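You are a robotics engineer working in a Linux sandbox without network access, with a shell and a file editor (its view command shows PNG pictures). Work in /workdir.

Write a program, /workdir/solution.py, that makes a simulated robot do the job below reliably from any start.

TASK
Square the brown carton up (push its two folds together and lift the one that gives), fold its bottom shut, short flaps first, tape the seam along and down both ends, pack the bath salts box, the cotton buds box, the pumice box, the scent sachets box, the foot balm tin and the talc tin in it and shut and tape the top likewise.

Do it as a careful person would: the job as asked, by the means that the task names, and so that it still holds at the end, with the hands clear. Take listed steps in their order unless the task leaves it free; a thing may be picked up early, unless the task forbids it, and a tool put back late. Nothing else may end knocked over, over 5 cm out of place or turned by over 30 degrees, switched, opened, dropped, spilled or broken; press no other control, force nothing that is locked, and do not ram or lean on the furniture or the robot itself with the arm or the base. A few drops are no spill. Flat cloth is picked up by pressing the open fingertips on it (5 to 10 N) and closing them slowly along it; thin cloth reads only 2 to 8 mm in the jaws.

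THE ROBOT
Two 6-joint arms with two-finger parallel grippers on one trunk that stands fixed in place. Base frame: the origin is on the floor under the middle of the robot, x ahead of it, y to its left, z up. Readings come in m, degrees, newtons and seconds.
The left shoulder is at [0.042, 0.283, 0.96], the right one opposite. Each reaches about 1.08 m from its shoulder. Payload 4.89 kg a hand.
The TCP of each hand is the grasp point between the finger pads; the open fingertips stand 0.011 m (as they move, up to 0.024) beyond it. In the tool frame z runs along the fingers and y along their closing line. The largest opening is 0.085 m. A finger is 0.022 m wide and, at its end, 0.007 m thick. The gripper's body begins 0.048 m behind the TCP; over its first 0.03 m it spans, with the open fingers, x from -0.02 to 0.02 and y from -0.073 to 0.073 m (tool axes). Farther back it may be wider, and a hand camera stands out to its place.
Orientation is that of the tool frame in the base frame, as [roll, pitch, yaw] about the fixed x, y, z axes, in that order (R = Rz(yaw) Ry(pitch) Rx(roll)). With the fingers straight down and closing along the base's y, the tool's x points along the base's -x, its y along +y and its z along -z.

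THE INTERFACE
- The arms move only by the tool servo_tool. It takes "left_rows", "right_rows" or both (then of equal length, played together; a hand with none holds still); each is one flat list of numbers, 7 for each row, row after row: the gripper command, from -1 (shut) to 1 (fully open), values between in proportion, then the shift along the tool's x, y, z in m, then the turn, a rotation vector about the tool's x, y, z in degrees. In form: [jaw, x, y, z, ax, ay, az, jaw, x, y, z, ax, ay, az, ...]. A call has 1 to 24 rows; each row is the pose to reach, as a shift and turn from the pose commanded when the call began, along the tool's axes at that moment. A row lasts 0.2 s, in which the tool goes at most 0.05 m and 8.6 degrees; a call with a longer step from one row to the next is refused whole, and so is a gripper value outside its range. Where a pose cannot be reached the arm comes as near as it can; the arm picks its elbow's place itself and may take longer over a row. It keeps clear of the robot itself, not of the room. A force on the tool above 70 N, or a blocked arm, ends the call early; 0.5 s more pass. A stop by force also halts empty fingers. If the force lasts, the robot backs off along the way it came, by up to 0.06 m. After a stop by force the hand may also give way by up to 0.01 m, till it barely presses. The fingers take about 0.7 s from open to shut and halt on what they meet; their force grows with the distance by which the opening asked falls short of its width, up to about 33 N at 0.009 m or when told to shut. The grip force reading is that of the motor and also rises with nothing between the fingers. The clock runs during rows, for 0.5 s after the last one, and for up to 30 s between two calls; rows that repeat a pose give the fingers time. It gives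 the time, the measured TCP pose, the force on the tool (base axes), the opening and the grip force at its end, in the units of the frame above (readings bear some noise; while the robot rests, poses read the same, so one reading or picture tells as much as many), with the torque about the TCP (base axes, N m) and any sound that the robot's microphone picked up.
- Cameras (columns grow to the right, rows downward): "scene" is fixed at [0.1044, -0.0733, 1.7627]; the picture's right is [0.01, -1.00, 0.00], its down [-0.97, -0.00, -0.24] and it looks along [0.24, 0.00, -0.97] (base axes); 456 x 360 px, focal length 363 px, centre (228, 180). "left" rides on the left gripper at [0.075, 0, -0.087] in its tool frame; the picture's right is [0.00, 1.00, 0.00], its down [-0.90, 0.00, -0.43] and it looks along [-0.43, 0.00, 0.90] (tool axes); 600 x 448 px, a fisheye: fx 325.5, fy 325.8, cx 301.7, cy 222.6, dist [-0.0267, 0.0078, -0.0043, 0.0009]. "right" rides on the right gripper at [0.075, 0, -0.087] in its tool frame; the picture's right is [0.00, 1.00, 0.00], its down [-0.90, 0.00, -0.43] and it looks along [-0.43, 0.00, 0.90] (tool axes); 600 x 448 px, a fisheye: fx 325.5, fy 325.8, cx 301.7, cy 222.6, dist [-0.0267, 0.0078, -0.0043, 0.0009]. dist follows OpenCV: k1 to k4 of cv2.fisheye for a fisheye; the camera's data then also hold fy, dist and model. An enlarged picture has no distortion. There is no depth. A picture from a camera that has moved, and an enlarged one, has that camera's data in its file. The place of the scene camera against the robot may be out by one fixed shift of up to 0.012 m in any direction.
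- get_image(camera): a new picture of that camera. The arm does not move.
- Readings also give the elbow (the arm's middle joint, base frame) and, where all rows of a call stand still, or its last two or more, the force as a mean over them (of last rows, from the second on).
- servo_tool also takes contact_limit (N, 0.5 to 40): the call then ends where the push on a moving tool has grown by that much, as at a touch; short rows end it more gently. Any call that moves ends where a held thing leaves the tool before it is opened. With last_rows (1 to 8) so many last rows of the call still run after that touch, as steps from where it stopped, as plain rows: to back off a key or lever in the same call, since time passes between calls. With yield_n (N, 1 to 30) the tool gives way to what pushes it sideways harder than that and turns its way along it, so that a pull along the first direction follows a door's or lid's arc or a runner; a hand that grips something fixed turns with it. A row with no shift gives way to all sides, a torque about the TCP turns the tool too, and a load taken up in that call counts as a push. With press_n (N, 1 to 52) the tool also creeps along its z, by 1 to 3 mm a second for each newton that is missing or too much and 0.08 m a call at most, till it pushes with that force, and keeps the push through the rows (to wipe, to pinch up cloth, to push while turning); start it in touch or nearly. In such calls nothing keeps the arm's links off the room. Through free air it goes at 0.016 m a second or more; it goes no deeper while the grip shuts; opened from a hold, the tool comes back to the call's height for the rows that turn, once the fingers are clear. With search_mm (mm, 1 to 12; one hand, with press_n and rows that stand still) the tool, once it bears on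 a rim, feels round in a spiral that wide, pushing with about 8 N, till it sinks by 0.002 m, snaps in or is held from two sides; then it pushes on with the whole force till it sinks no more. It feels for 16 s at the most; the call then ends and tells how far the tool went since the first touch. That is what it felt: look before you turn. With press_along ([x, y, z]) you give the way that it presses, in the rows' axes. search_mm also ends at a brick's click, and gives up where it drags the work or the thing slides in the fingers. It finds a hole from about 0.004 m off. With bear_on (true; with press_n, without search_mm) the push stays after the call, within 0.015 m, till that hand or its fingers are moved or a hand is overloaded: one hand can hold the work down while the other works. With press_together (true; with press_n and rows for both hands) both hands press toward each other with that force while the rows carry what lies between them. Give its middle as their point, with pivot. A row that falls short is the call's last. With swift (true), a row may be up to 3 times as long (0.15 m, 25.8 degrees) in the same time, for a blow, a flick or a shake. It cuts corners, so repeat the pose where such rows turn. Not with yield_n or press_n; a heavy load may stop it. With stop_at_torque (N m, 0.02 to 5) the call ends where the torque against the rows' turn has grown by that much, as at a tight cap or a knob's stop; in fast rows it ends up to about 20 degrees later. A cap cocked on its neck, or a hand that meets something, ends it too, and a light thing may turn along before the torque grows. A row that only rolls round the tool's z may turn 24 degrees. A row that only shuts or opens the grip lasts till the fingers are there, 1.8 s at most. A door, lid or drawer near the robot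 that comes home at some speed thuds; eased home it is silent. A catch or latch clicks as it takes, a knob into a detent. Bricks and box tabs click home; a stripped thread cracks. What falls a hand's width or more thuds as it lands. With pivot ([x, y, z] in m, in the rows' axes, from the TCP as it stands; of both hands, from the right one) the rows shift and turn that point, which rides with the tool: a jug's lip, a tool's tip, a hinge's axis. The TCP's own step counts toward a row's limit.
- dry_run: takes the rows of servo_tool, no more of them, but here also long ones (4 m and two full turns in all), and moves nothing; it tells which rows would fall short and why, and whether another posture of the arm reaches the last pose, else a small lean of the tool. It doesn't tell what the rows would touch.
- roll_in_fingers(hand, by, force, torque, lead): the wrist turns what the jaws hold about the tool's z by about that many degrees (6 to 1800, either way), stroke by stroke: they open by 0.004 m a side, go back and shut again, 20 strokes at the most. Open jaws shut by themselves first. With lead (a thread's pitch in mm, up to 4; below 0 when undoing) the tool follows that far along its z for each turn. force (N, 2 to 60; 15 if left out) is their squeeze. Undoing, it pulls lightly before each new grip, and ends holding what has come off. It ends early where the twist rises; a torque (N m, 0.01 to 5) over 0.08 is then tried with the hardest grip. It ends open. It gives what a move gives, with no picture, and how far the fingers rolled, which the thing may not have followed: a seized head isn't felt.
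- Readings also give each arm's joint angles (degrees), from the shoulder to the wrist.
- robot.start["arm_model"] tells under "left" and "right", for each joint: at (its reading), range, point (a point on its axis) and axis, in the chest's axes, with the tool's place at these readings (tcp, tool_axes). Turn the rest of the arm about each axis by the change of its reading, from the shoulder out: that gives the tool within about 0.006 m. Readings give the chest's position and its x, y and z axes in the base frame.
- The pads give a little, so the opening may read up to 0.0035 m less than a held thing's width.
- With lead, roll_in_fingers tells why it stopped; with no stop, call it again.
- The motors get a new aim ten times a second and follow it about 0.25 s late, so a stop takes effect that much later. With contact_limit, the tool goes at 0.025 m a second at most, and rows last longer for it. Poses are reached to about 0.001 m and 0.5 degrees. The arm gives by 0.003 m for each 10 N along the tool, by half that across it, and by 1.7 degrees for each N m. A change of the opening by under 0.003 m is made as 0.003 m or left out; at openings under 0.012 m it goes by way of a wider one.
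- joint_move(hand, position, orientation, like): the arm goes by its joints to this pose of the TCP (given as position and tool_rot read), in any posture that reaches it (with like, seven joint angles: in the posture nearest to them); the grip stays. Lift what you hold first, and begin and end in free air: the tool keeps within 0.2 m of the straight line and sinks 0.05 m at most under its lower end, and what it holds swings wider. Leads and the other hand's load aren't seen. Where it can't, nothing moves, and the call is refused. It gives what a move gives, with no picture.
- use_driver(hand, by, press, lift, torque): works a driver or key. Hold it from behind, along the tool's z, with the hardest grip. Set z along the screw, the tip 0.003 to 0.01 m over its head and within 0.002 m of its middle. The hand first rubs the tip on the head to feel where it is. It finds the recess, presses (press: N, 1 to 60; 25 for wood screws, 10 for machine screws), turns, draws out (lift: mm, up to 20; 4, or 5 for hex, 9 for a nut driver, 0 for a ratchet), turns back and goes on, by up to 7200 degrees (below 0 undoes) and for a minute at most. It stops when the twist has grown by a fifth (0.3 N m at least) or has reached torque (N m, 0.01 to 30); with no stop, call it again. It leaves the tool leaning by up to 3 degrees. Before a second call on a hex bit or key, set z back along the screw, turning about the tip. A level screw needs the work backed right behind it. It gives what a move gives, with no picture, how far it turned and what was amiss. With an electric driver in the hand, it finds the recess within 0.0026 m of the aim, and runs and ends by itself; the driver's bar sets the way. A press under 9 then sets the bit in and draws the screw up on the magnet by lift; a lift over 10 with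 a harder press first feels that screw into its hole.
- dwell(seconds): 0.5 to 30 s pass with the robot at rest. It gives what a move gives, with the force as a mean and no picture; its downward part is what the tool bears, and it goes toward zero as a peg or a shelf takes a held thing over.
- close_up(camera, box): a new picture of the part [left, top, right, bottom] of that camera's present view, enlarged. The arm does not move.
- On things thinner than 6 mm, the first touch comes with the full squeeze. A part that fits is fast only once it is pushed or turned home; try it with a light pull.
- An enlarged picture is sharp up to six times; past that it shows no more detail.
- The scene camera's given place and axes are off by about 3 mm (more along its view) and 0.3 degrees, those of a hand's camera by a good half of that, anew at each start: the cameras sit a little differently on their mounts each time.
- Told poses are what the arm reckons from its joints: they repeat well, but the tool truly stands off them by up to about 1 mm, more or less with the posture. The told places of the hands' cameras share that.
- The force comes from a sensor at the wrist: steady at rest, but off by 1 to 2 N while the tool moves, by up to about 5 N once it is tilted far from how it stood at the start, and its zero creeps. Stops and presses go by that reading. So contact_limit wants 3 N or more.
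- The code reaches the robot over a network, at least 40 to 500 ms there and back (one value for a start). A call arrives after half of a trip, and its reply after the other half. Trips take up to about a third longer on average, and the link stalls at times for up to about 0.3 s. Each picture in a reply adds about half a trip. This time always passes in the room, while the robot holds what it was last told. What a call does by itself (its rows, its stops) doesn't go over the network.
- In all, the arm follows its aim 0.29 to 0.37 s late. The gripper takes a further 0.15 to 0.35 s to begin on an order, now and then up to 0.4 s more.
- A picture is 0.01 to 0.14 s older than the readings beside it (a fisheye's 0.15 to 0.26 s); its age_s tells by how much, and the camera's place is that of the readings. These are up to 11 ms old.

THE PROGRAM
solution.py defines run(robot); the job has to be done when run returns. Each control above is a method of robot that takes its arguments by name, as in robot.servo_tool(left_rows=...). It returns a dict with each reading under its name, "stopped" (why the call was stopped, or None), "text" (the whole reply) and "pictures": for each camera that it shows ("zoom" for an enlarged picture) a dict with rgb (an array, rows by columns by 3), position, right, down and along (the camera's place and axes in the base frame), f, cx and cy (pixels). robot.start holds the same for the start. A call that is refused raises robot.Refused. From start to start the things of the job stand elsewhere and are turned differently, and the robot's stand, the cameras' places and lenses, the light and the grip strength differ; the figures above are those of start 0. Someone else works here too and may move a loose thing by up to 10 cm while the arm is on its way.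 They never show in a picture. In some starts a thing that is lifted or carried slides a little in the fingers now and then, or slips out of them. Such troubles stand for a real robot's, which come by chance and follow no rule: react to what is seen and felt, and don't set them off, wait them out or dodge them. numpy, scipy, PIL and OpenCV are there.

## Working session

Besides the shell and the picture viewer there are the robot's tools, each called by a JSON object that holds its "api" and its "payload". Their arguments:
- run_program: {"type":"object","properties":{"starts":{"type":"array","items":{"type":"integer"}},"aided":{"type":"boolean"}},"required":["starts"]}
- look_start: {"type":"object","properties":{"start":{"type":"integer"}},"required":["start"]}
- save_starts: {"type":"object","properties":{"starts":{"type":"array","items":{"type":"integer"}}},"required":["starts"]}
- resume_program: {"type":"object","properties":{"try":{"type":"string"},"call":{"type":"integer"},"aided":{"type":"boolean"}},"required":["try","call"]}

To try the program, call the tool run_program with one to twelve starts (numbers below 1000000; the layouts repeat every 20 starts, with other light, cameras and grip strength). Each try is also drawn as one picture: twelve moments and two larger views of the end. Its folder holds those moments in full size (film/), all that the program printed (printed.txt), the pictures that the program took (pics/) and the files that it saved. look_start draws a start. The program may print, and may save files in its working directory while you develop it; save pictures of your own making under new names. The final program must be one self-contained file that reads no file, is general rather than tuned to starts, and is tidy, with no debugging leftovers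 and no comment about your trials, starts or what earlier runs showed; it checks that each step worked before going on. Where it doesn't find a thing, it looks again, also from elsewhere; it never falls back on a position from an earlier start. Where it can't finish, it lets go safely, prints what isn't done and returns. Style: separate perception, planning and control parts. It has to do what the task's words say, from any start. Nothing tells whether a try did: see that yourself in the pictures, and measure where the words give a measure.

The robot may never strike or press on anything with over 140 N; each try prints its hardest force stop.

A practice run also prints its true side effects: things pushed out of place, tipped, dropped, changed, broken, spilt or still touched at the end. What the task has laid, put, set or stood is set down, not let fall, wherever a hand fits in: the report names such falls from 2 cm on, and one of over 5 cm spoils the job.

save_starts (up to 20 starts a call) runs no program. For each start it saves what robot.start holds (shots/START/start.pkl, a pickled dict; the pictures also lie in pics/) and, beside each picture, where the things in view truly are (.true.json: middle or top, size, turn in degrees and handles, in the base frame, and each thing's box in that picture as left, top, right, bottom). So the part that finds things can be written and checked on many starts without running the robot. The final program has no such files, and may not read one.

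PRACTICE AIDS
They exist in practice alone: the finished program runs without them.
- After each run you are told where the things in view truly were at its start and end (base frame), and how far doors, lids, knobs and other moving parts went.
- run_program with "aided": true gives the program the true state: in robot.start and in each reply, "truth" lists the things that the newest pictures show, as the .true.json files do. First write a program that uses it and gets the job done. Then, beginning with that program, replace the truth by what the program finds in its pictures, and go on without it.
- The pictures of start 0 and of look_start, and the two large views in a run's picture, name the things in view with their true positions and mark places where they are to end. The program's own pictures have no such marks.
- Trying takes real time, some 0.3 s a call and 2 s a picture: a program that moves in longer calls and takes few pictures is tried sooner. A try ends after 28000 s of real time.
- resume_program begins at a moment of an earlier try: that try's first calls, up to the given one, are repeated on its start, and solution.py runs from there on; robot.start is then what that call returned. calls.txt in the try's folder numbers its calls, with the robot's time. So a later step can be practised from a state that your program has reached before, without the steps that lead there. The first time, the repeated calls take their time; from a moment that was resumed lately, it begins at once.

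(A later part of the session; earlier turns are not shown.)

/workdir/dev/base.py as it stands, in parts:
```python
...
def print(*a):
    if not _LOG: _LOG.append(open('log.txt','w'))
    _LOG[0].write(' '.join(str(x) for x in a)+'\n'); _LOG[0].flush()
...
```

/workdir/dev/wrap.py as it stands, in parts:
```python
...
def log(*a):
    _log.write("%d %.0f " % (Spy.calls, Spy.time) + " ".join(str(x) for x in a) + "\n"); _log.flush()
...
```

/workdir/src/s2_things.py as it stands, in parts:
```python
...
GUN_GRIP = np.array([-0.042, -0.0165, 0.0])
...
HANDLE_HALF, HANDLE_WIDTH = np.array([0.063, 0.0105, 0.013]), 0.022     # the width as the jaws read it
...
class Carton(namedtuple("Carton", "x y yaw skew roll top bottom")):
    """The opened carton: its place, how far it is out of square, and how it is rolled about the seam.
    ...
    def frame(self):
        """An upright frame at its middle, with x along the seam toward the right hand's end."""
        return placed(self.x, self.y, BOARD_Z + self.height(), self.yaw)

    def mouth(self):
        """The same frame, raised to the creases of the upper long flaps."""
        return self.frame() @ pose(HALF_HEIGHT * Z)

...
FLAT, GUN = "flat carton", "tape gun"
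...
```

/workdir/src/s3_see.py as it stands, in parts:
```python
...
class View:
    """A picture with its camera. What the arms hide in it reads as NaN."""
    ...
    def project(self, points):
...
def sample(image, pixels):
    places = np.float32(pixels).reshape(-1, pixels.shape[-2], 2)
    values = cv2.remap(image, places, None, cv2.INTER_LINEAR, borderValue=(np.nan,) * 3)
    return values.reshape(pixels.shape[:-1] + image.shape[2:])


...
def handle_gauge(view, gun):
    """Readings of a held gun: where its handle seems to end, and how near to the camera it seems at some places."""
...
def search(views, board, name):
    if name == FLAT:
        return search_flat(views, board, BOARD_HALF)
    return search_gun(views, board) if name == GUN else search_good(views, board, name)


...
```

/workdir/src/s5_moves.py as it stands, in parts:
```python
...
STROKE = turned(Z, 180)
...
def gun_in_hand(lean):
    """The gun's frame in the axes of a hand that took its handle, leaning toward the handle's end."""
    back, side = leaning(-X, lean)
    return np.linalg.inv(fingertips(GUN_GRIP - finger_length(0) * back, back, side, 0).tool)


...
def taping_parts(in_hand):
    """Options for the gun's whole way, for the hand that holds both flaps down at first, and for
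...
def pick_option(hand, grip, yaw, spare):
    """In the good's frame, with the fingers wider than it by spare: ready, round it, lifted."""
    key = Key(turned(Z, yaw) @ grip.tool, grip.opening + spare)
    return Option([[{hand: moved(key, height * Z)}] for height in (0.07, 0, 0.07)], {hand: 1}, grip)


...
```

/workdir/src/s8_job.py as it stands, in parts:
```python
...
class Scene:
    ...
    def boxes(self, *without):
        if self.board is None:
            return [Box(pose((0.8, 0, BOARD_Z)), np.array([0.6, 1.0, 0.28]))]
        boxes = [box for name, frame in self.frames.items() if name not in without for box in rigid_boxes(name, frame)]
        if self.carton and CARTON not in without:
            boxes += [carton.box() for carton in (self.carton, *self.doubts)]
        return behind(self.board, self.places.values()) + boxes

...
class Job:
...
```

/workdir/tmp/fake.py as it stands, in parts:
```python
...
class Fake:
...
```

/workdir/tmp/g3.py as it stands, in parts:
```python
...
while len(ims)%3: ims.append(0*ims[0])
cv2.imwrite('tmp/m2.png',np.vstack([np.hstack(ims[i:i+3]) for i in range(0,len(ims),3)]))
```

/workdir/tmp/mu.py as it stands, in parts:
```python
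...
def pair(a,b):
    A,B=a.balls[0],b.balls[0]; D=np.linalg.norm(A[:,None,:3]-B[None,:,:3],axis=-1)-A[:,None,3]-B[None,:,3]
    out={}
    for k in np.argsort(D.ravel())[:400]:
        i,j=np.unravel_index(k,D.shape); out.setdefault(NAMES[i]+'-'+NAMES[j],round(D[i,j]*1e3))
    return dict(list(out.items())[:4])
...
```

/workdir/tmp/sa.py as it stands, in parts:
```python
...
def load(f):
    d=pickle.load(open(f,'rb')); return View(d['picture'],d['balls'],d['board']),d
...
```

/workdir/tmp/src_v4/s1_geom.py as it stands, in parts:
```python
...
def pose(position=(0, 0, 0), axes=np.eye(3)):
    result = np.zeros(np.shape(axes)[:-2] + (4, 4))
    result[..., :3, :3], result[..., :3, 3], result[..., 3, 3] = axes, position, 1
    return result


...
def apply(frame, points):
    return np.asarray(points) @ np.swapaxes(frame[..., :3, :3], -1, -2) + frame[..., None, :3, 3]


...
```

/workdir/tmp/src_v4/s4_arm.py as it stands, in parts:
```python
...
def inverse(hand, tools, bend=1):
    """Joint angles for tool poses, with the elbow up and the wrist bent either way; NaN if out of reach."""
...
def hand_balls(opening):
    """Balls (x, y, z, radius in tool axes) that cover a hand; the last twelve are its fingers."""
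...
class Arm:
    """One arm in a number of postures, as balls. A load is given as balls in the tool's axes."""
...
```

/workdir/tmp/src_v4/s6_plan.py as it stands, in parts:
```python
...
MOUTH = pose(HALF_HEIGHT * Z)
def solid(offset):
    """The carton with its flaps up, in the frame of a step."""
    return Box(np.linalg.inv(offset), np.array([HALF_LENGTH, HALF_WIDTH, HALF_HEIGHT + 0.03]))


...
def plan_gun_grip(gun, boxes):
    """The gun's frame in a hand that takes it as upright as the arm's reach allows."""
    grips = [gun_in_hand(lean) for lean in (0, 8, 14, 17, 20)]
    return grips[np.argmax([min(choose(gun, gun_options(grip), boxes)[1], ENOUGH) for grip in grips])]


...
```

View /workdir/tmp/m.png

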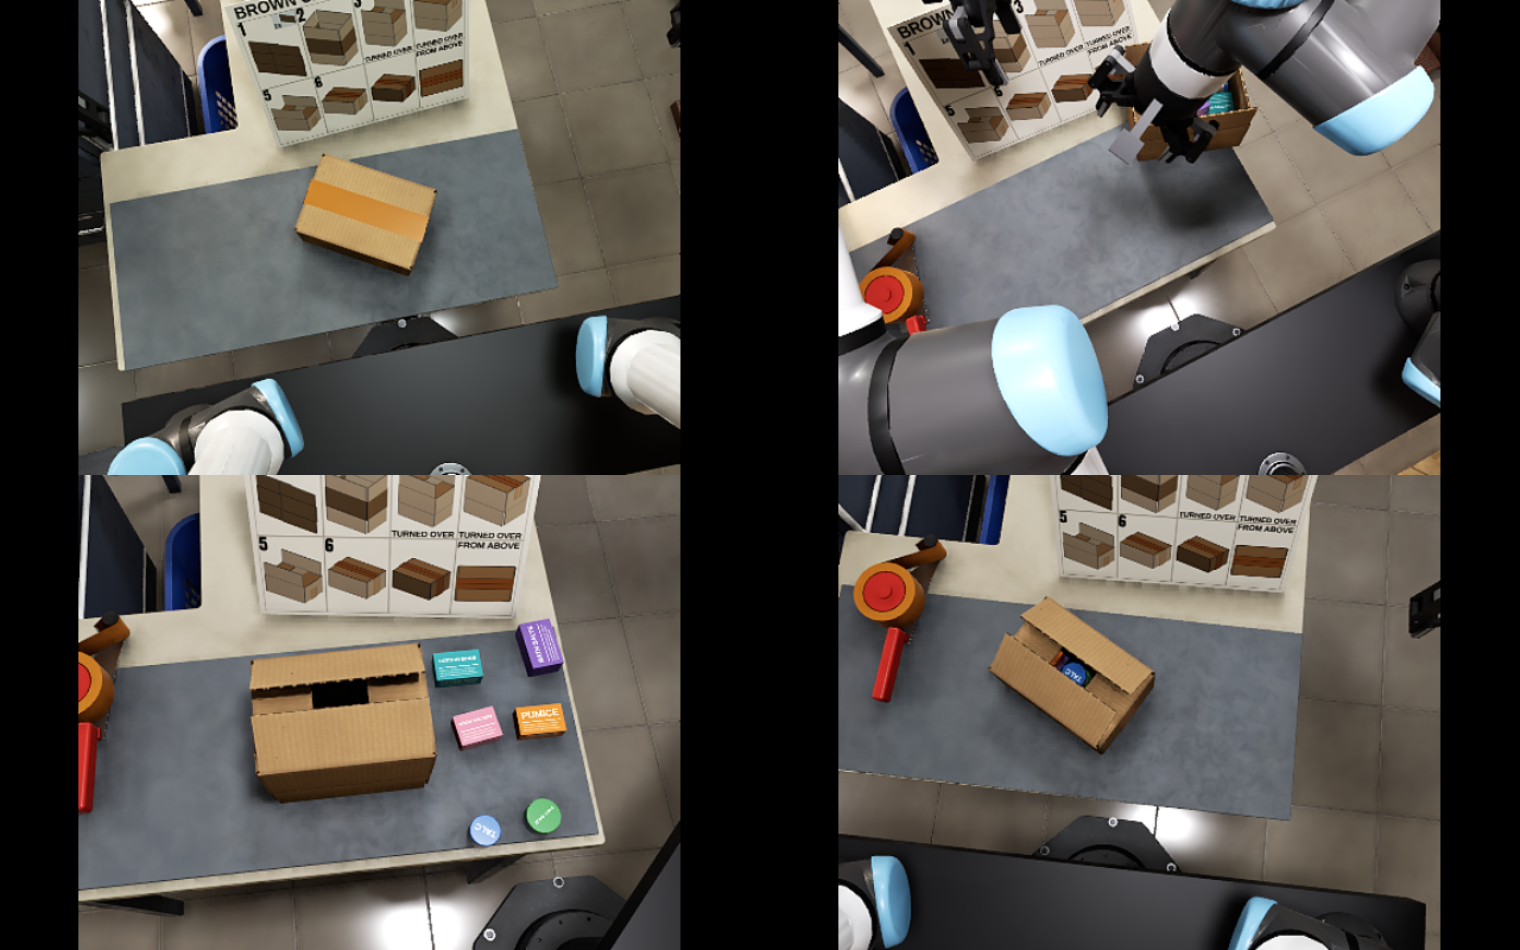

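```bash
cd /workdir && sed -n '1,/^def handle_gauge/p' src/s3_see.py; sed -n '/^def tape_seen/,$p' src/s3_see.py; sed -n '10,$p' src/s1_geom.py | grep -A3 "^def " | grep -v "^--\|^$" | cut -c1-150; cat tmp/gg2.py
```

```text
# ======================================================================================
# Perception
# ======================================================================================

CHROMA = np.array([[1, 0], [-0.5, 0.866], [-0.5, -0.866]], np.float32)
COARSE, FINE = np.array([0.04, 0.025, 0.012]), np.array([0.012, 0.006, 0.004, 0.004])    # how far edges are sought, round by round
Found = namedtuple("Found", "thing support merit")    # support: the share of its outline that the pictures bear out


class View:
    """A picture with its camera. What the arms hide in it reads as NaN."""

    def __init__(self, picture, balls=np.zeros((0, 4)), board=None):
        self.origin = np.array(picture["position"], float)
        self.axes = Rotation.from_matrix(np.column_stack([picture[axis] for axis in ("right", "down", "along")])).as_matrix()
        self.focal = np.array([picture["f"], picture.get("fy", picture["f"])])
        self.centre = np.array([picture["cx"], picture["cy"]]) - 0.5
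        self.warp = picture["dist"] if picture.get("model") == "fisheye" else None
        self.rgb = cv2.GaussianBlur(np.float32(picture["rgb"]), (0, 0), 0.7)
        self.tint, self.grey, self.cache = np.zeros(2, np.float32), 130.0, {}
        hidden = np.uint8(self.rgb.max(-1) < 12) | self.cover(self.rims(balls))
        self.rgb[cv2.dilate(hidden, np.ones((5, 5), np.uint8)) > 0] = np.nan
        if board is not None:
            self.balance(board)

    def project(self, points):
        local = (points - self.origin) @ self.axes
        if self.warp is None:
            return self.centre + self.focal * local[..., :2] / np.maximum(local[..., 2:], 0.01)
        aside = np.linalg.norm(local[..., :2], axis=-1, keepdims=True) + 1e-9
        angle = np.minimum(np.arctan2(aside, local[..., 2:]), 1.9)
        angle = angle * (1 + sum(k * angle ** (2 * power + 2) for power, k in enumerate(self.warp)))
        return self.centre + self.focal * angle * local[..., :2] / aside

    def rims(self, balls):
        """The outlines of those balls that lie before the camera, as rings of directions."""
        away = balls[:, :3] - self.origin
        distance = np.linalg.norm(away, axis=-1)
        before = (distance > balls[:, 3] + 0.01) & (away @ self.axes[:, 2] > 0.1 * distance)
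        ahead, spread = unit(away[before])[:, None], (balls[:, 3] / distance)[before, None, None]
        first, angles = unit(np.cross(ahead, (0.3, 0.9, 0.1))), np.arange(0, 360, 30)[:, None]
        ring = first * cos(angles) + np.cross(ahead, first) * sin(angles)
        return self.origin + ahead * np.sqrt(1 - spread ** 2) + ring * spread

    def cover(self, polygons):
        mask = np.zeros(self.rgb.shape[:2], np.uint8)
        for polygon in np.int32(np.clip(self.project(polygons), -3000, 3000) * 16):
            cv2.fillPoly(mask, [polygon], 1, shift=4)
        return mask

    def without(self, faces):
        """A copy that leaves out the parts of the picture that show some known faces."""
        view = copy(self)
        hidden = cv2.dilate(self.cover(outline(faces).reshape(len(faces), -1, 3)), np.ones((7, 7), np.uint8))
        view.rgb, view.cache = np.where(hidden[..., None], np.float32(np.nan), self.rgb), {}
        return view

    def balance(self, board):
        """Take the grey board as the measure of the light's colour and strength."""
        colours = self.colours(apply(board, grid(BOARD_HALF - 0.01, 0.015))).reshape(-1, 3)
        colours = colours[np.linalg.norm(np.nan_to_num(chroma(colours), nan=1), axis=-1) < 0.08]
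        if len(colours) > 30:
            self.tint, self.grey = np.median(chroma(colours), 0), np.median(colours)
            self.cache.clear()

    def colours(self, points):
        return sample(self.rgb, self.project(points))

    def likeness(self, colour):
        """An image of how much each pixel is of a colour, from 0 to 1; gloss may turn it white."""
        if colour not in self.cache:
            if colour.hue is None:
                value = 1.6 - self.rgb.mean(-1) / 140
            else:
                along, off = np.moveaxis((chroma(self.rgb) - self.tint) @ np.float32(turned(Z, colour.hue)[:2, :2]), -1, 0)
                value = (along - np.abs(off) * (1.5 if colour.glossy else 1.0)) / colour.depth
            if colour.glossy:
                value = np.maximum(value, 0) + np.clip((self.rgb.min(-1) - self.grey - 25) / max(215 - self.grey, 40), 0, 1)
            self.cache[colour] = np.float32(np.clip(value, 0, 1))
        return self.cache[colour]

    def edges(self, points, colour, reach):
        """Seek the thing's edge across the outline of a model, given as points round each face.

        Gives which points were used, their normals in metres for each pixel, and the gaps (NaN: no edge).
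        """
        pixels = self.project(points)
        normals = unit(np.gradient(pixels, axis=2)[..., ::-1] * (1, -1) + 1e-9).reshape(-1, 2)
        pixels, mask = pixels.reshape(-1, 2), np.float32(self.cover(points.reshape(len(points), -1, 3)))
        sides = sample(mask, pixels - 2.5 * normals) - sample(mask, pixels + 2.5 * normals)
        image = self.likeness(colour)
        used = np.flatnonzero((np.abs(np.nan_to_num(sides)) > 0.9) & np.isfinite(sample(image, pixels)))
        if not len(used):
            return used, np.zeros((0, 2)), np.zeros(0)
        normals = normals[used] * np.sign(sides[used])[:, None]
        scale = np.linalg.norm(points.reshape(-1, 3)[used] - self.origin, axis=-1)[:, None] / self.focal[0]
        shares = np.linspace(-1, 1, 41)
        places = pixels[used, None] + (shares * reach / scale)[..., None] * normals[:, None]
        width = (np.maximum(1.5, reach / scale / 20) * normals)[:, None]
        drops = np.max([np.nan_to_num(sample(each, places - width) - sample(each, places + width))
                        for each in (image, self.likeness(colour._replace(glossy=False)))], 0)
        best = np.argmax(drops * (1 - 0.4 * np.abs(shares)), -1)
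        strong = drops[np.arange(len(used)), best] > 0.2
        return used, normals * scale, np.where(strong, shares[best] * reach, np.nan)


def chroma(rgb):
    return rgb @ CHROMA / (rgb.sum(-1, keepdims=True) + 12)


def sample(image, pixels):
    places = np.float32(pixels).reshape(-1, pixels.shape[-2], 2)
    values = cv2.remap(image, places, None, cv2.INTER_LINEAR, borderValue=(np.nan,) * 3)
    return values.reshape(pixels.shape[:-1] + image.shape[2:])


def grid(half, step):
    """Points on a level rectangle round the origin."""
    xs, ys = np.meshgrid(np.arange(-half[0], half[0] + 1e-6, step), np.arange(-half[1], half[1] + 1e-6, step), indexing="ij")
    return np.stack([xs, ys, 0 * xs], -1)


def fit(views, faces_at, values, colour, reaches):
    """Move a model onto the edges in some pictures. Its values are x, y and any number of angles."""
    values = np.array(values, float)
    steps = np.diag([0.001, 0.001] + [0.5] * (len(values) - 2))
    for reach in reaches:
        points = outline(faces_at(values))
        nudged = np.array([outline(faces_at(values + step)).reshape(-1, 3) for step in steps])
        lengths = np.linalg.norm(np.gradient(points, axis=2), axis=-1).ravel()
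        parts = []
        for view in views:
            used, normals, gaps = view.edges(points, colour, reach)
            motion = view.project(nudged[:, used]) - view.project(points.reshape(-1, 3)[used])
            parts.append(np.column_stack([lengths[used], gaps, (motion * normals).sum(-1).T]))
        parts = np.concatenate(parts)
        in_view, parts = parts[:, 0].sum(), parts[np.isfinite(parts[:, 1])]
        weights, gaps, slopes = parts[:, 0], parts[:, 1], parts[:, 2:]
        change, left = np.zeros(len(values)), 0 * gaps
        for _ in range(4):
            weighted = slopes * (weights / (1 + (4 * left / reach) ** 2))[:, None]
            change = np.linalg.solve(weighted.T @ slopes + 2e-9 * np.eye(len(values)), weighted.T @ gaps)
            left = gaps - slopes @ change
        values += change @ steps
    met = weights[np.abs(left) < 0.0018 + 0.3 * reach].sum()
    return Found(values, met / (in_view + 0.03), met - (in_view - met) / 2)


def best_fit(views, faces_at, starts, colour):
    """Fit roughly from each of the starts, then finely from the best of them."""
    if len(starts) > 1:
        reaches = np.minimum(COARSE, np.linalg.norm(np.ptp(faces_at(starts[0]), axis=(0, 1))) / 6)
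        rough = sorted((fit(views, faces_at, start, colour, reaches) for start in starts), key=lambda found: -found.merit)
        starts = [found.thing for found in rough[:4]]
    return max((fit(views, faces_at, start, colour, FINE) for start in starts), key=lambda found: found.merit)


def find_rigid(views, faces, colour, frames):
    """Find a rigid thing on the board, beginning at some likely frames."""
    level = frames[0][2, 3]

    def frame_at(values):
        return placed(values[0], values[1], level, values[2])

    found = best_fit(views, lambda values: apply(frame_at(values), faces), [(*f[:2, 3], yaw_of(f)) for f in frames], colour)
    return found._replace(thing=frame_at(found.thing))


def densest(views, colour, area, half, size, count=1):
    """The places in a level area where the pictures show most of a colour over a patch of some size."""
    points = apply(area, grid(half, size / 12))
    seen = np.array([sample(view.likeness(colour._replace(glossy=False)), view.project(points)) for view in views])
    steepness = np.isfinite(seen) * np.array([unit(view.origin - points)[..., 2] ** 4 for view in views])
    share = np.nansum(seen * steepness, 0) / (steepness.sum(0) + 0.1)
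    share, places = cv2.blur(np.float32(share), (12, 12), borderType=cv2.BORDER_CONSTANT), []
    for _ in range(count):
        places.append(points[np.unravel_index(np.argmax(share), share.shape)])
        share[np.linalg.norm(points - places[-1], axis=-1) < size / 2] = 0
    return places


def around(frame, alongs=(0,), acrosses=(0,), yaws=(0,)):
    return [frame @ placed(x, y, 0, yaw) for x, y, yaw in product(alongs, acrosses, yaws)]


def search_flat(views, area, half):
    """The flat carton in a level area, not yet knowing which fold gives."""
    place, = densest(views, BROWN, area, half, 0.22)
    return find_rigid(views, FLAT_FACES, BROWN, around(pose(place), (-0.04, 0.04), (-0.04, 0.04), range(0, 180, 30)))


def giving_fold_ahead(views, flat):
    """Turn the flat carton's frame so that the slots between the upper flaps lie at its +x."""
    def darkness(x):
        points = [[(x + shift, side * y, 3 * CARD) for y in np.linspace(0.062, 0.118, 12)]
                  for shift in np.linspace(-0.012, 0.012, 25) for side in (1, -1)]
        lines = np.array([np.nan_to_num(view.colours(apply(flat, points)).mean(-1), nan=np.inf) for view in views])
        lines = np.median(lines, -1).reshape(len(views), -1, 2)
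        usual = np.median(lines, 1)
        return np.sum(1 - lines.min(1)[np.isfinite(usual)] / usual[np.isfinite(usual)])

    slot = HALF_LENGTH - HALF_WIDTH
    return flat if darkness(slot) >= darkness(-slot) else flat @ turned(Z, 180)


def find_board(views, flat):
    """The dark board under the flat carton."""
    guess = flat @ turned(Z, 90 if flat[0, 1] > 0 else -90)
    return find_rigid(views, BOARD_FACES, DARK, around(guess, (-0.05, 0, 0.05), np.arange(-0.18, 0.19, 0.06), (-12, 0, 12)))


def search_gun(views, board):
    level = board @ pose(GUN_LEVEL * Z)
    hub, = densest(views, RED, level @ pose(0.026 * Z), BOARD_HALF + 0.05, 0.055)
    frames = [placed(hub[0], hub[1], level[2, 3], yaw) @ pose(-GUN_ROLL) for yaw in range(0, 360, 20)]
    return find_rigid(views, GUN_RED_FACES, RED, frames)


GAUGED = np.array([-0.045, -0.06, -0.075, -0.09])      # where the handle's width is read, from the grip


def handle_gauge(view, gun):
def tape_seen(views, carton):
    """The shares of the seam and of the upper parts of both end walls whose colour shows tape."""
    def shows(view, point, normal):
        line = apply(carton.mouth(), point + np.outer((-0.01, -0.006, 0.006, 0.01, -0.05, -0.045, 0.045, 0.05), Y))
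        middle, sides = np.median(chroma(view.colours(line)).reshape(2, 4, 2), 1)
        return unit(view.origin - line[0]) @ carton.mouth()[:3, :3] @ normal > 0.25 and np.linalg.norm(middle - sides) > 0.03

    parts = [(np.linspace((-0.1, 0, CARD), (0.1, 0, CARD), 11), Z)]
    parts += [(end * (HALF_LENGTH + CARD) - np.outer(np.linspace(0.01, 0.04, 6), Z), end) for end in (X, -X)]
    return [np.mean([any(shows(view, point, normal) for view in views) for point in points]) for points, normal in parts]


def find_carton(views, carton, wide=False):
    """The opened carton near where it is thought to be; its skew is sought while no flap holds it."""
    count = 3 if any(carton.top + carton.bottom) else 4

    def carton_at(values):
        return Carton(*values, *carton[count:])

    shifts = product((-0.1, -0.05, 0, 0.05, 0.1), (-0.1, -0.05, 0, 0.05, 0.1), (-15, 15)) if wide else [(0, 0, 0)] * 2
    starts = [np.add(carton[:count], (*shift, 0)[:count]) for shift in shifts]
    found = best_fit(views, lambda values: carton_at(values).faces(), starts, BROWN)
    return found._replace(thing=carton_at(found.thing))


def unit(v):
    return v / np.linalg.norm(v, axis=-1, keepdims=True)
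def sin(degrees):
    return np.sin(np.radians(degrees))
def cos(degrees):
    return np.cos(np.radians(degrees))
def pose(position=(0, 0, 0), axes=np.eye(3)):
    result = np.zeros(np.shape(axes)[:-2] + (4, 4))
    result[..., :3, :3], result[..., :3, 3], result[..., 3, 3] = axes, position, 1
    return result
def turned(axis, degrees):
    return pose(axes=Rotation.from_rotvec(np.radians(degrees) * axis).as_matrix())
def placed(x, y, z, yaw):
    return pose((x, y, z)) @ turned(Z, yaw)
def yaw_of(frame):
    return np.degrees(np.arctan2(frame[1, 0], frame[0, 0]))
def apply(frame, points):
    return np.asarray(points) @ np.swapaxes(frame[..., :3, :3], -1, -2) + frame[..., None, :3, 3]
def difference(start, end):
    """Shift and rotation vector that lead from one pose to another, in the axes of the first."""
    step = np.linalg.inv(start) @ end
    return step[..., :3, 3], Rotation.from_matrix(step[..., :3, :3]).as_rotvec(degrees=True)
def blend(start, end, share):
    shift, spin = difference(start, end)
    return start @ pose(shift * share, Rotation.from_rotvec(spin * share, degrees=True).as_matrix())
def apart(first, second):
    """Distance and angle between two poses."""
    return tuple(np.linalg.norm(part, axis=-1) for part in difference(first, second))
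def outline(faces, count=10):
    """Points along the edges of some four-sided faces."""
    shares = np.linspace(0.02, 0.98, count)[:, None]
    return faces[:, :, None] * (1 - shares) + np.roll(faces, -1, 1)[:, :, None] * shares
def surface(faces):
    """Points all over some faces, as balls of no size."""
    edges = outline(faces, 7)
    points = np.linspace(edges[:, 0], edges[:, 2, ::-1], 5).reshape(-1, 3)
def stages(*marks):
    """Rows that run evenly through marks, each given as (number of rows to get there, values...)."""
    rows = [np.array(marks[0][1:], float)]
    for count, *values in marks[1:]:
import sys,pickle,numpy as np,cv2,glob
exec(open('src/s1_geom.py').read()+open('src/s2_things.py').read()+open('src/s3_see.py').read())
np.set_printoptions(precision=1,suppress=True,linewidth=200)
R=[]
for f,p,gun,c,h,who,lean in pickle.load(open('tmp/gg.pkl','rb'))[1:]:
    g=handle_gauge(View(p,np.zeros((0,4))),gun); k=(c[2]-h[2])/0.0935
    t=np.array([c[0],c[2]+k*0.141,c[2]-0.042*k])
    if 'take' in who: g0,t0=g,t; continue
    if 'confirm' in who or 'g0' not in globals(): continue
    S=gun_slide(g-g0); a,b=apply(S,[GUN_ROLLER,GUN_GRIP])-[GUN_ROLLER,GUN_GRIP]; e=np.array([b[0],a[2],b[2]])
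    R.append((e-(t-t0))*1e3)
    if len(sys.argv)>1 and sys.argv[1] in f or abs(R[-1]).max()>4: print(f[5:],'true',(t-t0)*1e3,'est',e*1e3,'raw',(g-g0)*1e3)
R=np.array(R); print(len(R),R.mean(0),R.std(0),abs(R).max(0))
```

```bash
cd /workdir && cat tmp/gg.py
```

```text
import sys,pickle,numpy as np,cv2,glob
exec(open('src/s1_geom.py').read()+open('src/s2_things.py').read()+open('src/s3_see.py').read()+open('src/s4_arm.py').read()+open('src/s5_moves.py').read())
D=[]
for f in sorted(glob.glob('runs/03[5-9]*/v*.pkl')+glob.glob('runs/0[4-9]*/v*.pkl')):
    d=pickle.load(open(f,'rb')); p=d['picture']
    if p.get('model')!='fisheye' or not d['truth']: continue
    t=[x for x in d['truth'] if x['name']=='red tape gun']
    if not t: continue
    t=t[0]
    if np.linalg.norm(np.array(t['handles'][0])-p['position'])>0.1: continue
    R=np.column_stack([p[a] for a in ('right','down','along')]); Rc=np.column_stack([[0,1,0],[-0.9,0,-0.43],[-0.43,0,0.9]])
    Rt=Rotation.from_matrix(R@np.linalg.inv(Rc)).as_matrix(); tool=pose(np.array(p['position'])-Rt@[0.075,0,-0.087],Rt)
    if 'take' in d['who']: lean=min((0,8,14,17,20),key=lambda l:abs((tool@gun_in_hand(l))[2,0]))
    elif not D: lean=0
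    gun=tool@gun_in_hand(lean); c,h=apply(np.linalg.inv(gun),[t['centre'],t['handles'][0]])
    D.append((f,p,gun,c,h,d['who'],lean))
pickle.dump(D,open('tmp/gg.pkl','wb')); print(len(D))
```

```bash
cd /workdir && python3 tmp/gg.py && python3 tmp/gg2.py | cut -c1-150 | tail -32; cat > tmp/gg3.py <<'E'
import sys,pickle,numpy as np,cv2,glob
exec(open('src/s1_geom.py').read()+open('src/s2_things.py').read()+open('src/s3_see.py').read())
D={d[0][5:-4]:d for d in pickle.load(open('tmp/gg.pkl','rb'))}
rows=[]
for f in sys.argv[1:]:
    _,p,gun,c,h,who,lean=D[f]; v=View(p); top=GUN_GRIP+HANDLE_HALF[2]*Z
    xs=np.arange(-0.1,-0.03,0.0002); ys=np.arange(-0.016,0.016,0.0001)
    pts=top+np.stack([*np.meshgrid(xs,ys,indexing='ij'),np.zeros((len(xs),len(ys)))],-1)
    im=np.nan_to_num(sample(np.float32(p['rgb']),v.project(apply(gun,pts))))
    im=np.uint8(255*(im/255)**0.6)[:,:,::-1].copy(); cv2.putText(im,f,(2,12),0,0.45,(0,255,255),1); rows.append(im)
cv2.imwrite('tmp/m2.png',np.vstack([np.hstack(rows[0::2]),np.hstack(rows[1::2])]))
E
python3 tmp/gg3.py 044_start3/v0126 044_start3/v0132 044_start33/v0104 044_start33/v0109 044_start37/v0102 044_start37/v0108 044_start32/v0381 044_start32/v0387
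```

```text
194
041_start16/v0174.pkl true [-0.8 -7.6 -1.1] est [-0.7 -1.4 -0.4] raw [-1.7  1.5  1.4 -1.1 -1.2]
041_start16/v0201.pkl true [-1.1 -6.8 -0.6] est [-0.7 -1.4 -0.4] raw [-1.7  1.3  1.4 -1.1 -1.2]
041_start16/v0453.pkl true [ 0.  -7.1 -0.9] est [-0.4 -2.3 -0.9] raw [-2.  -2.6  0.8  1.5 -1.5]
041_start2/v0108.pkl true [ 4.8 -2.4 -0.1] est [1.5 4.9 2.2] raw [5.5 1.2 0.7 1.5 2. ]
042_start5/v0224.pkl true [-0.8 -1.  -5.8] est [-2.8  3.7 -4.7] raw [ -8.8  -6.6  -7.4  -7.9 -11.1]
043_start0/v0126.pkl true [ 2.2  6.1 -0.9] est [-0.2 11.3 -0.7] raw [ 0.8 -4.7 -3.8 -4.6 -7.9]
043_start0/v0227.pkl true [ 1.3 -0.7 -0.1] est [-0.2  4.5 -0.3] raw [ 0.  -0.3 -1.7 -4.4 -2. ]
043_start2/v0101.pkl true [  2.8 -21.   -0.7] est [  0.6 -16.4   1.3] raw [-0.4  5.5  6.9  9.1 10.9]
043_start2/v0134.pkl true [  1.9 -18.2  -0.9] est [  0.3 -12.2   0.9] raw [-0.6  4.8  5.6  6.3  7.5]
043_start2/v0169.pkl true [  6.3 -12.8   0.2] est [ 1.8 -4.7  2.9] raw [5.1 4.2 5.4 6.7 7.9]
043_start2/v0195.pkl true [  5.6 -10.6   0.2] est [1.7 0.2 2.9] raw [5.7 3.4 4.6 4.  4.8]
043_start2/v0540.pkl true [  0.8 -11.6  -1.1] est [-0.1 -6.4  0.2] raw [-0.9  2.2  2.9  3.   3.2]
043_start5/v0180.pkl true [-0.2 -7.3 -4.8] est [-1.9 -0.6 -2.9] raw [-6.1 -3.  -3.4 -3.5 -5.9]
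043_start7/v0141.pkl true [ 0.9 12.  -0. ] est [-0.9  6.2 -1.5] raw [-2.  -2.7 -4.  -5.5 -5.9]
044_start28/v0149.pkl true [0.6 3.1 0.1] est [ 2.1 15.3  2.7] raw [ 8.6 -1.2 -2.6 -1.9 -1.9]
044_start3/v0475.pkl true [-1.8  3.9 -0.8] est [ 3.4 22.4  4.9] raw [14.1  0.1 -1.5 -2.5 -1.6]
044_start3/v0486.pkl true [-0.8  4.2 -0.7] est [ 2.7 16.2  4. ] raw [11.1  0.6 -0.1 -0.5 -0.9]
044_start31/v0101.pkl true [ 0.9 -7.5 -0.5] est [-0.4 -2.6 -0.2] raw [-1.3  1.   1.4  1.5 -0.8]
044_start32/v0387.pkl true [ 1.3  5.1 -1.5] est [-0.1 10.4 -0.5] raw [ 0.9 -5.2 -2.7 -3.1 -8. ]
044_start32/v0416.pkl true [ 0.2  5.9 -0.7] est [-0.  11.  -0.5] raw [ 1.2 -3.1 -5.1 -6.1 -5.5]
044_start33/v0109.pkl true [ 2.3  0.5 -1.8] est [-0.5  5.3 -1.9] raw [-2.1 -7.6 -4.  -3.7 -5.5]
044_start33/v0141.pkl true [ 3.2  3.  -1.8] est [-0.8 10.6 -2. ] raw [-1.8 -4.1 -9.6 -8.5 -6.5]
044_start33/v0150.pkl true [ 4.2  5.4 -1.5] est [-0.8  4.3 -1.5] raw [-2.2 -3.1 -3.6 -3.5 -5.2]
044_start33/v0371.pkl true [0.  1.  0.6] est [ 0.2  5.8 -0.4] raw [ 0.8 -6.3 -0.6 -0.5 -4.6]
044_start35/v0166.pkl true [-2.6 16.5 -0.2] est [ 2.9 30.1  3.6] raw [13.2 -3.9 -7.8 -6.2 -7.5]
044_start35/v0177.pkl true [-3.  15.6 -0.2] est [-0.7  8.6 -1.4] raw [-1.2 -3.4 -4.5 -6.  -6.8]
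044_start35/v0463.pkl true [ 0.6 -6.4 -2.6] est [-0.8 -1.1 -1.7] raw [-3.2 -3.  -2.1 -1.8 -1.8]
044_start35/v0477.pkl true [ 0.4 -3.1 -3.3] est [-0.8  1.6 -1.7] raw [-2.9 -3.1 -3.5 -3.  -3.2]
044_start37/v0108.pkl true [-0.6 -0.1 -0.3] est [0.6 8.2 1.3] raw [ 3.7  0.7 -0.5 -0.5 -3.7]
044_start37/v0146.pkl true [-1.9  5.5 -0.9] est [ 1.9 17.2  2.6] raw [ 8.5 -1.  -4.  -2.6 -3.5]
044_start37/v0359.pkl true [-0.8 -0.6 -0.4] est [1.3 9.3 1.7] raw [ 5.4 -2.5  0.4 -0.6 -1.9]
94 [-0.5  2.6  0.4] [1.8 4.2 1.3] [ 5.5 18.6  5.7]
```

```bash
cd /workdir && sed -i 's/xs=np.arange(-0.1,-0.03,0.0002); ys=np.arange(-0.016,0.016,0.0001)/xs=np.arange(-0.1,0.05,0.0003); ys=np.arange(-0.016,0.016,0.0002)/' tmp/gg3.py && sed -i 's/np.vstack(\[np.hstack(rows\[0::2\]),np.hstack(rows\[1::2\])\])/np.hstack(rows)/' tmp/gg3.py && python3 tmp/gg3.py 044_start3/v0434 044_start3/v0475 044_start33/v0104 044_start33/v0141 044_start37/v0102 044_start37/v0146 044_start32/v0381 044_start32/v0387 044_start35/v0125 044_start35/v0166
```

```text
(no output)
```

View /workdir/tmp/m2.png

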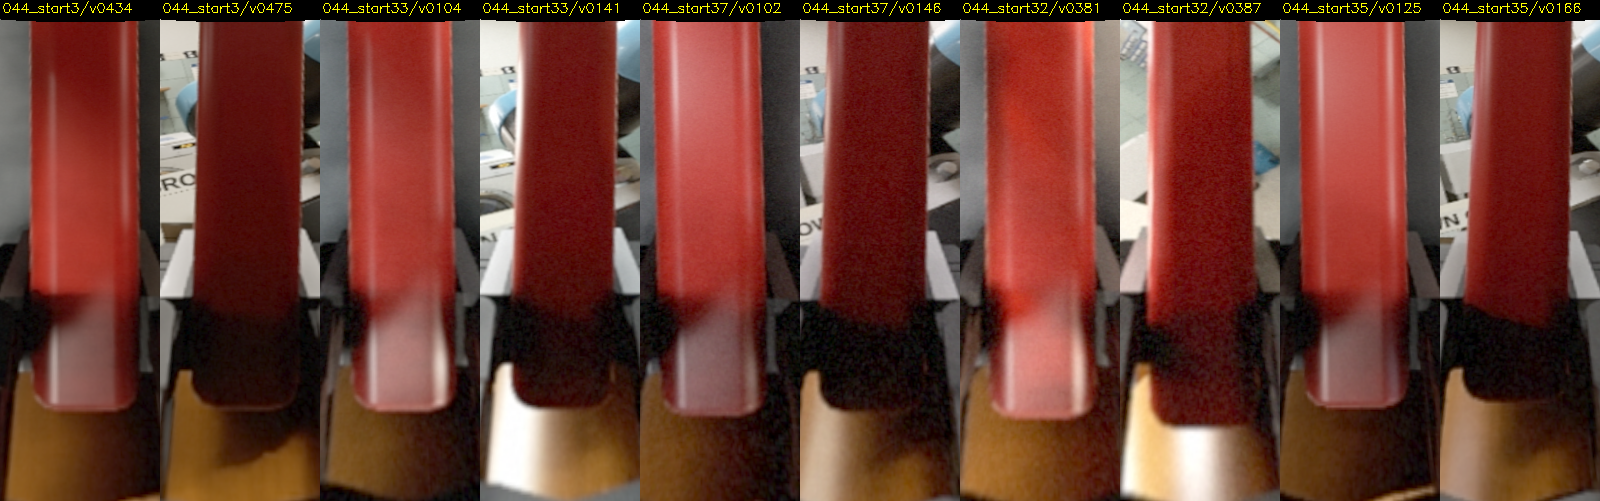

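```bash
cd /workdir && python3 - <<'E'
import pickle,cv2,numpy as np
ims=[]
for r,c in (('3',132),('7',143),('33',371),('35',131)):
    row=[]
    for k in (1,3):
        d=pickle.load(open('runs/044_start%s/v%04d.pkl'%(r,c+k),'rb')); im=d['picture']['rgb'][:,:,::-1]
        row.append(cv2.resize(im,(int(im.shape[1]*360/im.shape[0]),360)))
    ims.append(np.hstack(row))
cv2.imwrite('tmp/m2.png',np.vstack([np.hstack(ims[:2]),np.hstack(ims[2:])]))
E
```

```text
(no output)
```

View /workdir/tmp/m2.png

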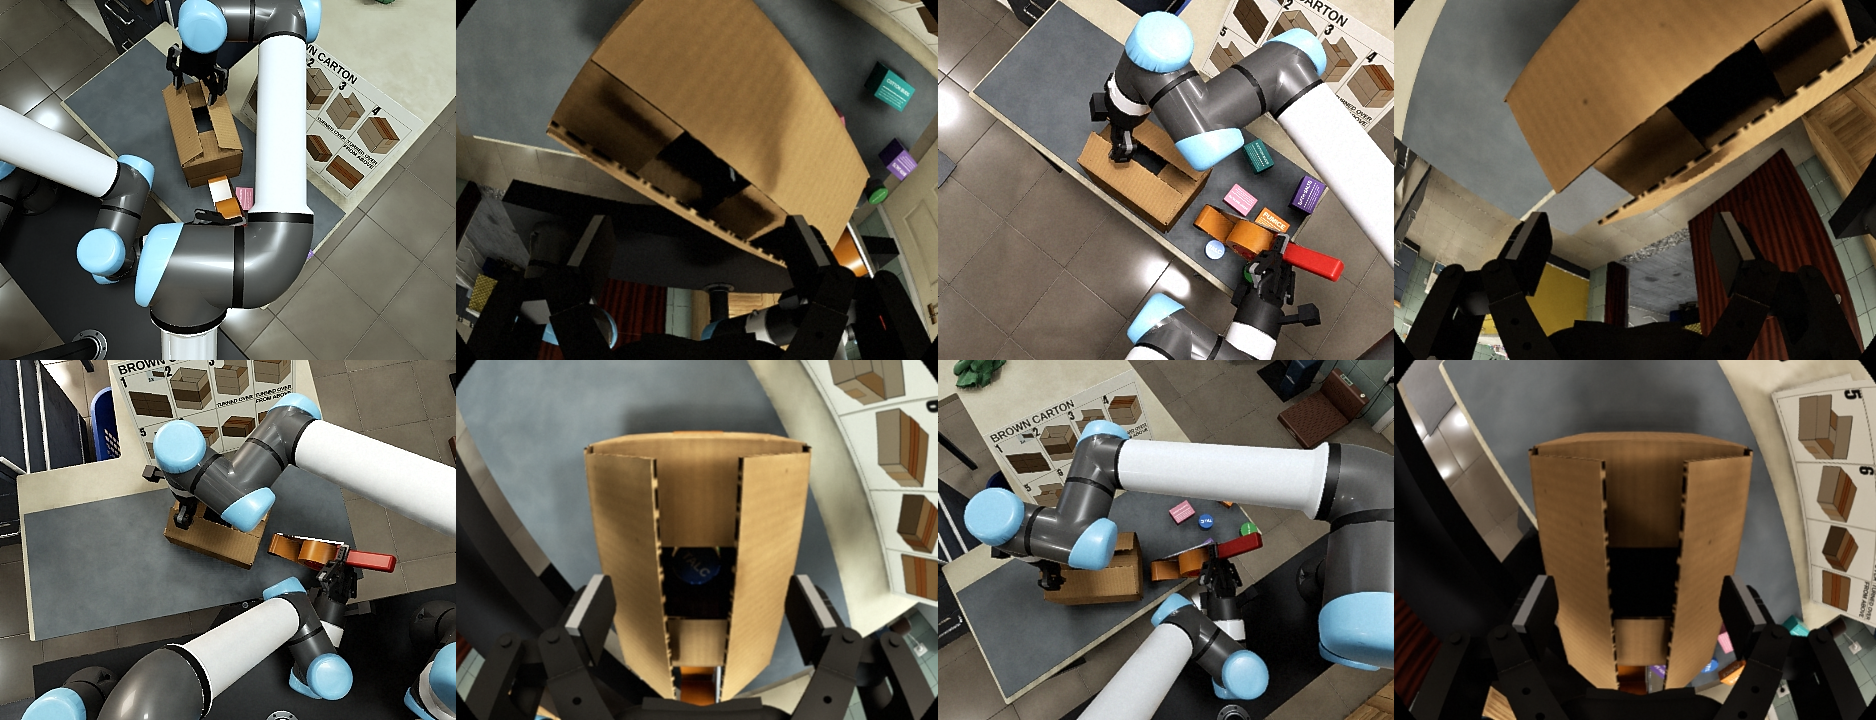

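```bash
cd /workdir && python3 tmp/gg2.py 044_start3/ | grep "044_start3/" | cut -c1-150; python3 - <<'E'
import pickle,numpy as np
d=pickle.load(open('/workdir/runs/044_start3/v0132.pkl','rb'))['picture']; print({k:v for k,v in d.items() if k!='rgb'})
d=pickle.load(open('/workdir/runs/044_start3/v0126.pkl','rb'))['picture']; print({k:v for k,v in d.items() if k!='rgb'})
E
grep -n "def gauge_gun" -A4 runs/044_start3/solution.py; grep -n "^def handle_gauge" -A22 runs/044_start3/solution.py | diff - <(grep -n "^def handle_gauge" -A22 src/s3_see.py) | head -3
```

```text
044_start3/v0132.pkl true [-2.  -0.5 -1. ] est [-0.1  3.3  0.6] raw [ 1.1  2.1  0.8  0.5 -3.4]
044_start3/v0165.pkl true [-1.4  3.7 -0.6] est [-0.3  0.1 -0.2] raw [-0.6  0.7 -0.7 -0.  -1. ]
044_start3/v0175.pkl true [-1.1  2.3 -1.1] est [-0.3 -1.  -0.1] raw [-0.7  1.3  0.4  0.  -0.4]
044_start3/v0399.pkl true [-1.4  1.8 -1.2] est [0.1 2.  0.6] raw [ 1.2  1.2  0.6  0.3 -1.2]
044_start3/v0414.pkl true [-1.9  0.9 -1.2] est [0.3 2.8 0.7] raw [ 1.6  0.7  0.3  0.2 -1.2]
044_start3/v0441.pkl true [-1.7 -0.3 -1.2] est [0.1 1.4 0.6] raw [ 1.1  1.4  0.8  0.3 -0.7]
044_start3/v0475.pkl true [-1.8  3.9 -0.8] est [ 3.4 22.4  4.9] raw [14.1  0.1 -1.5 -2.5 -1.6]
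044_start3/v0486.pkl true [-0.8  4.2 -0.7] est [ 2.7 16.2  4. ] raw [11.1  0.6 -0.1 -0.5 -0.9]
{'position': array([ 0.2393, -0.0689,  1.0376]), 'right': array([-0.3719, -0.6441, -0.6684]), 'down': array([-0.0751,  0.7385, -0.6699]), 'along': array([ 0.9252, -0.199 , -0.3231]), 'f': 325.5, 'cx': 301.7, 'cy': 222.6, 'fy': 325.8, 'dist': array([-0.0267,  0.0078, -0.0043,  0.0009]), 'model': 'fisheye', 'age_s': 0.206}
{'position': array([0.3373, 0.5096, 0.8635]), 'right': array([ 3.660e-02,  9.993e-01, -9.000e-04]), 'down': array([ 0.9023, -0.0327,  0.4301]), 'along': array([ 0.4298, -0.0166, -0.9028]), 'f': 325.5, 'cx': 301.7, 'cy': 222.6, 'fy': 325.8, 'dist': array([-0.0267,  0.0078, -0.0043,  0.0009]), 'model': 'fisheye', 'age_s': 0.185}
1392:    def gauge_gun(self, in_hand):
1393-        """The readings of where the gun sits in the left hand."""
1394-        return handle_gauge(View(self.picture("left")), self.tool("left") @ in_hand)
1395-
1396-
1,23c1,23
< 442:def handle_gauge(view, gun):
< 443-    """Readings of a held gun: where its handle seems to end, and how near to the camera it seems at some places."""
```

```bash
cd /workdir && cat > tmp/gg4.py <<'E'
import sys,pickle,numpy as np,cv2,glob
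exec(open('src/s1_geom.py').read()+open('src/s2_things.py').read()+open('src/s3_see.py').read()+open('src/s4_arm.py').read()+open('src/s5_moves.py').read())
np.set_printoptions(precision=1,suppress=True,linewidth=200)
D={d[0][5:-4]:d for d in pickle.load(open('tmp/gg.pkl','rb'))}
for f in sys.argv[1:]:
    _,p,gun,c,h,who,lean=D[f]; tool=gun@np.linalg.inv(gun_in_hand(lean))
    b=pickle.load(open('runs/'+f+'.pkl','rb'))['balls']; loc=apply(np.linalg.inv(tool),b[50:58,:3]); print(f,lean,((loc-hand_balls(0.022)[:8,:3])*1e3)[[0,2,4,6]].ravel())
    v=View(p); g=handle_gauge(v,gun); print('   ',g*1e3)
    for d in np.eye(3)*0.001: print('      ',d*1e3,(handle_gauge(v,gun@pose(d))-g)*1e3)
E
python3 tmp/gg4.py 044_start3/v0126 044_start3/v0132 044_start3/v0165
```

```text
044_start3/v0126 0 [-0.3  0.4 -0.6 -0.4  0.5 -0.5 -0.4  0.5 -0.7 -0.4  0.5 -0.6]
    [  23.7 -305.5 -305.1 -305.1 -304.5]
       [1. 0. 0.] [-1.  -0.  -0.  -0.1 -0. ]
       [0. 1. 0.] [ 0.  0.  0.  0. -0.]
       [0. 0. 1.] [-1.4  2.8  2.8  2.7  2.7]
044_start3/v0132 0 [ 0.6 -0.5  1.1  0.5 -0.6  1.2  0.5 -0.5  1.1  0.5 -0.6  1.1]
    [  24.7 -303.4 -304.3 -304.6 -308. ]
       [1. 0. 0.] [-1.  0.  0.  0.  0.]
       [0. 1. 0.] [0. 0. 0. 0. 0.]
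       [0. 0. 1.] [-1.4  2.7  2.8  2.8  2.8]
044_start3/v0165 0 [ 0.3 -0.3  0.6  0.3 -0.3  0.7  0.3 -0.3  0.6  0.2 -0.3  0.6]
    [  23.1 -304.8 -305.8 -305.1 -305.6]
       [1. 0. 0.] [ 0.1  0.1 -0.  -0.2  0. ]
       [0. 1. 0.] [ 0.5 -0.  -0.  -0.  -0. ]
       [0. 0. 1.] [0.6 2.7 2.7 2.8 2.8]
```

```bash
cd /workdir && cat > tmp/mu2.py <<'E'
exec(open('tmp/mu.py').read().split("if __name__")[0])
np.set_printoptions(precision=1,suppress=True,linewidth=200)
class B_: pass
for s in (3,29,35,37,38):
  run='runs/044_start%d'%s; L=open(run+'/log.txt').read().split('\n')
  for call in [int(l.split()[0]) for l in L if 'SETBACK' in l and 'OutOfReach' in l][:2]:
    vs=sorted(glob.glob(run+'/v*.pkl'))
    d=pickle.load(open([f for f in vs if int(f[-8:-4])<call][-1],'rb')); e=pickle.load(open([f for f in vs if int(f[-8:-4])>call][0],'rb'))
    B,fr,c,_,g,packed,_=pickle.load(open(run+'/state5.pkl','rb'))
    job=Job(Fake(s%20)); sc=job.scene; sc.board=B; sc.frames=dict(d['frames']); sc.frames[GUN]=fr[GUN]; sc.places=dict(fr); sc.carton=Carton(*d['carton'])
    grip=plan_gun_grip(sc.frames[GUN],sc.boxes(GUN)); frame=sc.carton.mouth()@STROKE; _,holders,braces=taping_parts(grip)
    holder=job.pick_option(frame,holders,solid(MOUTH),[GUN])
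    z=[float(re.search(r'bear z(\d+)',l)[1]) for l in L if 'bear z' in l and int(l.split()[0])<call][-1]/1e3
    t=frame@holder.style.tool; dz=z-t[2,3]; t[2,3]=z
    r=Arm('right',inverse('right',t,holder.bends['right'])[None],0.082)
    ready=Arm('right',inverse('right',frame@holder.phases[0][0]['right'].tool,holder.bends['right'])[None],0.082)
    n=len(d['balls'])-82
    l=B_(); l.balls=e['balls'][None,:n]
    l0=B_(); l0.balls=d['balls'][None,:n]; r0=B_(); r0.balls=d['balls'][None,n:]
    lp=Arm('left',inverse('left',frame@holder.phases[0][0]['left'].tool,-1)[None],0.022,holder.load)
    D=np.linalg.norm(l.balls[0][:,None,:3]-r.balls[0][None,:,:3],axis=-1)-l.balls[0][:,None,3]-r.balls[0][None,:,3]
    print(s,call,'dz %.0f'%(dz*1e3),'plan err r %.0f l %.0f'%(abs(ready.balls[0]-r0.balls[0]).max()*1e3,abs(lp.balls[0]-l0.balls[0])[:60].max()*1e3),pair(l,r),np.unravel_index(D.argmin(),D.shape))
E
python3 tmp/mu2.py
```

```text
3 411 dz -6 plan err r 2 l 3 {'w2-upper': 47, 'w2-knee': 51, 'w1-upper': 55, 'w1-knee': 59} (np.int64(41), np.int64(15))
29 123 dz -4 plan err r 4 l 2 {'load-knee': 20, 'cam-knee': 21, 'load-fore': 28, 'cam-upper': 31} (np.int64(82), np.int64(18))
35 393 dz -7 plan err r 2 l 2 {'w2-upper': 7, 'w1-upper': 19, 'w1-fore': 37, 'w2-knee': 45} (np.int64(41), np.int64(14))
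35 433 dz -6 plan err r 2 l 3 {'w2-upper': 4, 'w1-upper': 15, 'w2-knee': 48, 'w1-fore': 53} (np.int64(41), np.int64(13))
37 371 dz -7 plan err r 4 l 2 {'w2-upper': 23, 'w1-upper': 33, 'w2-knee': 49, 'w1-knee': 58} (np.int64(41), np.int64(14))
38 394 dz -6 plan err r 3 l 3 {'w2-upper': 28, 'w1-upper': 37, 'w2-knee': 53, 'w1-knee': 62} (np.int64(41), np.int64(14))
38 435 dz -7 plan err r 2 l 2 {'w2-upper': 28, 'w1-upper': 37, 'w2-knee': 52, 'w1-knee': 62} (np.int64(41), np.int64(14))
```

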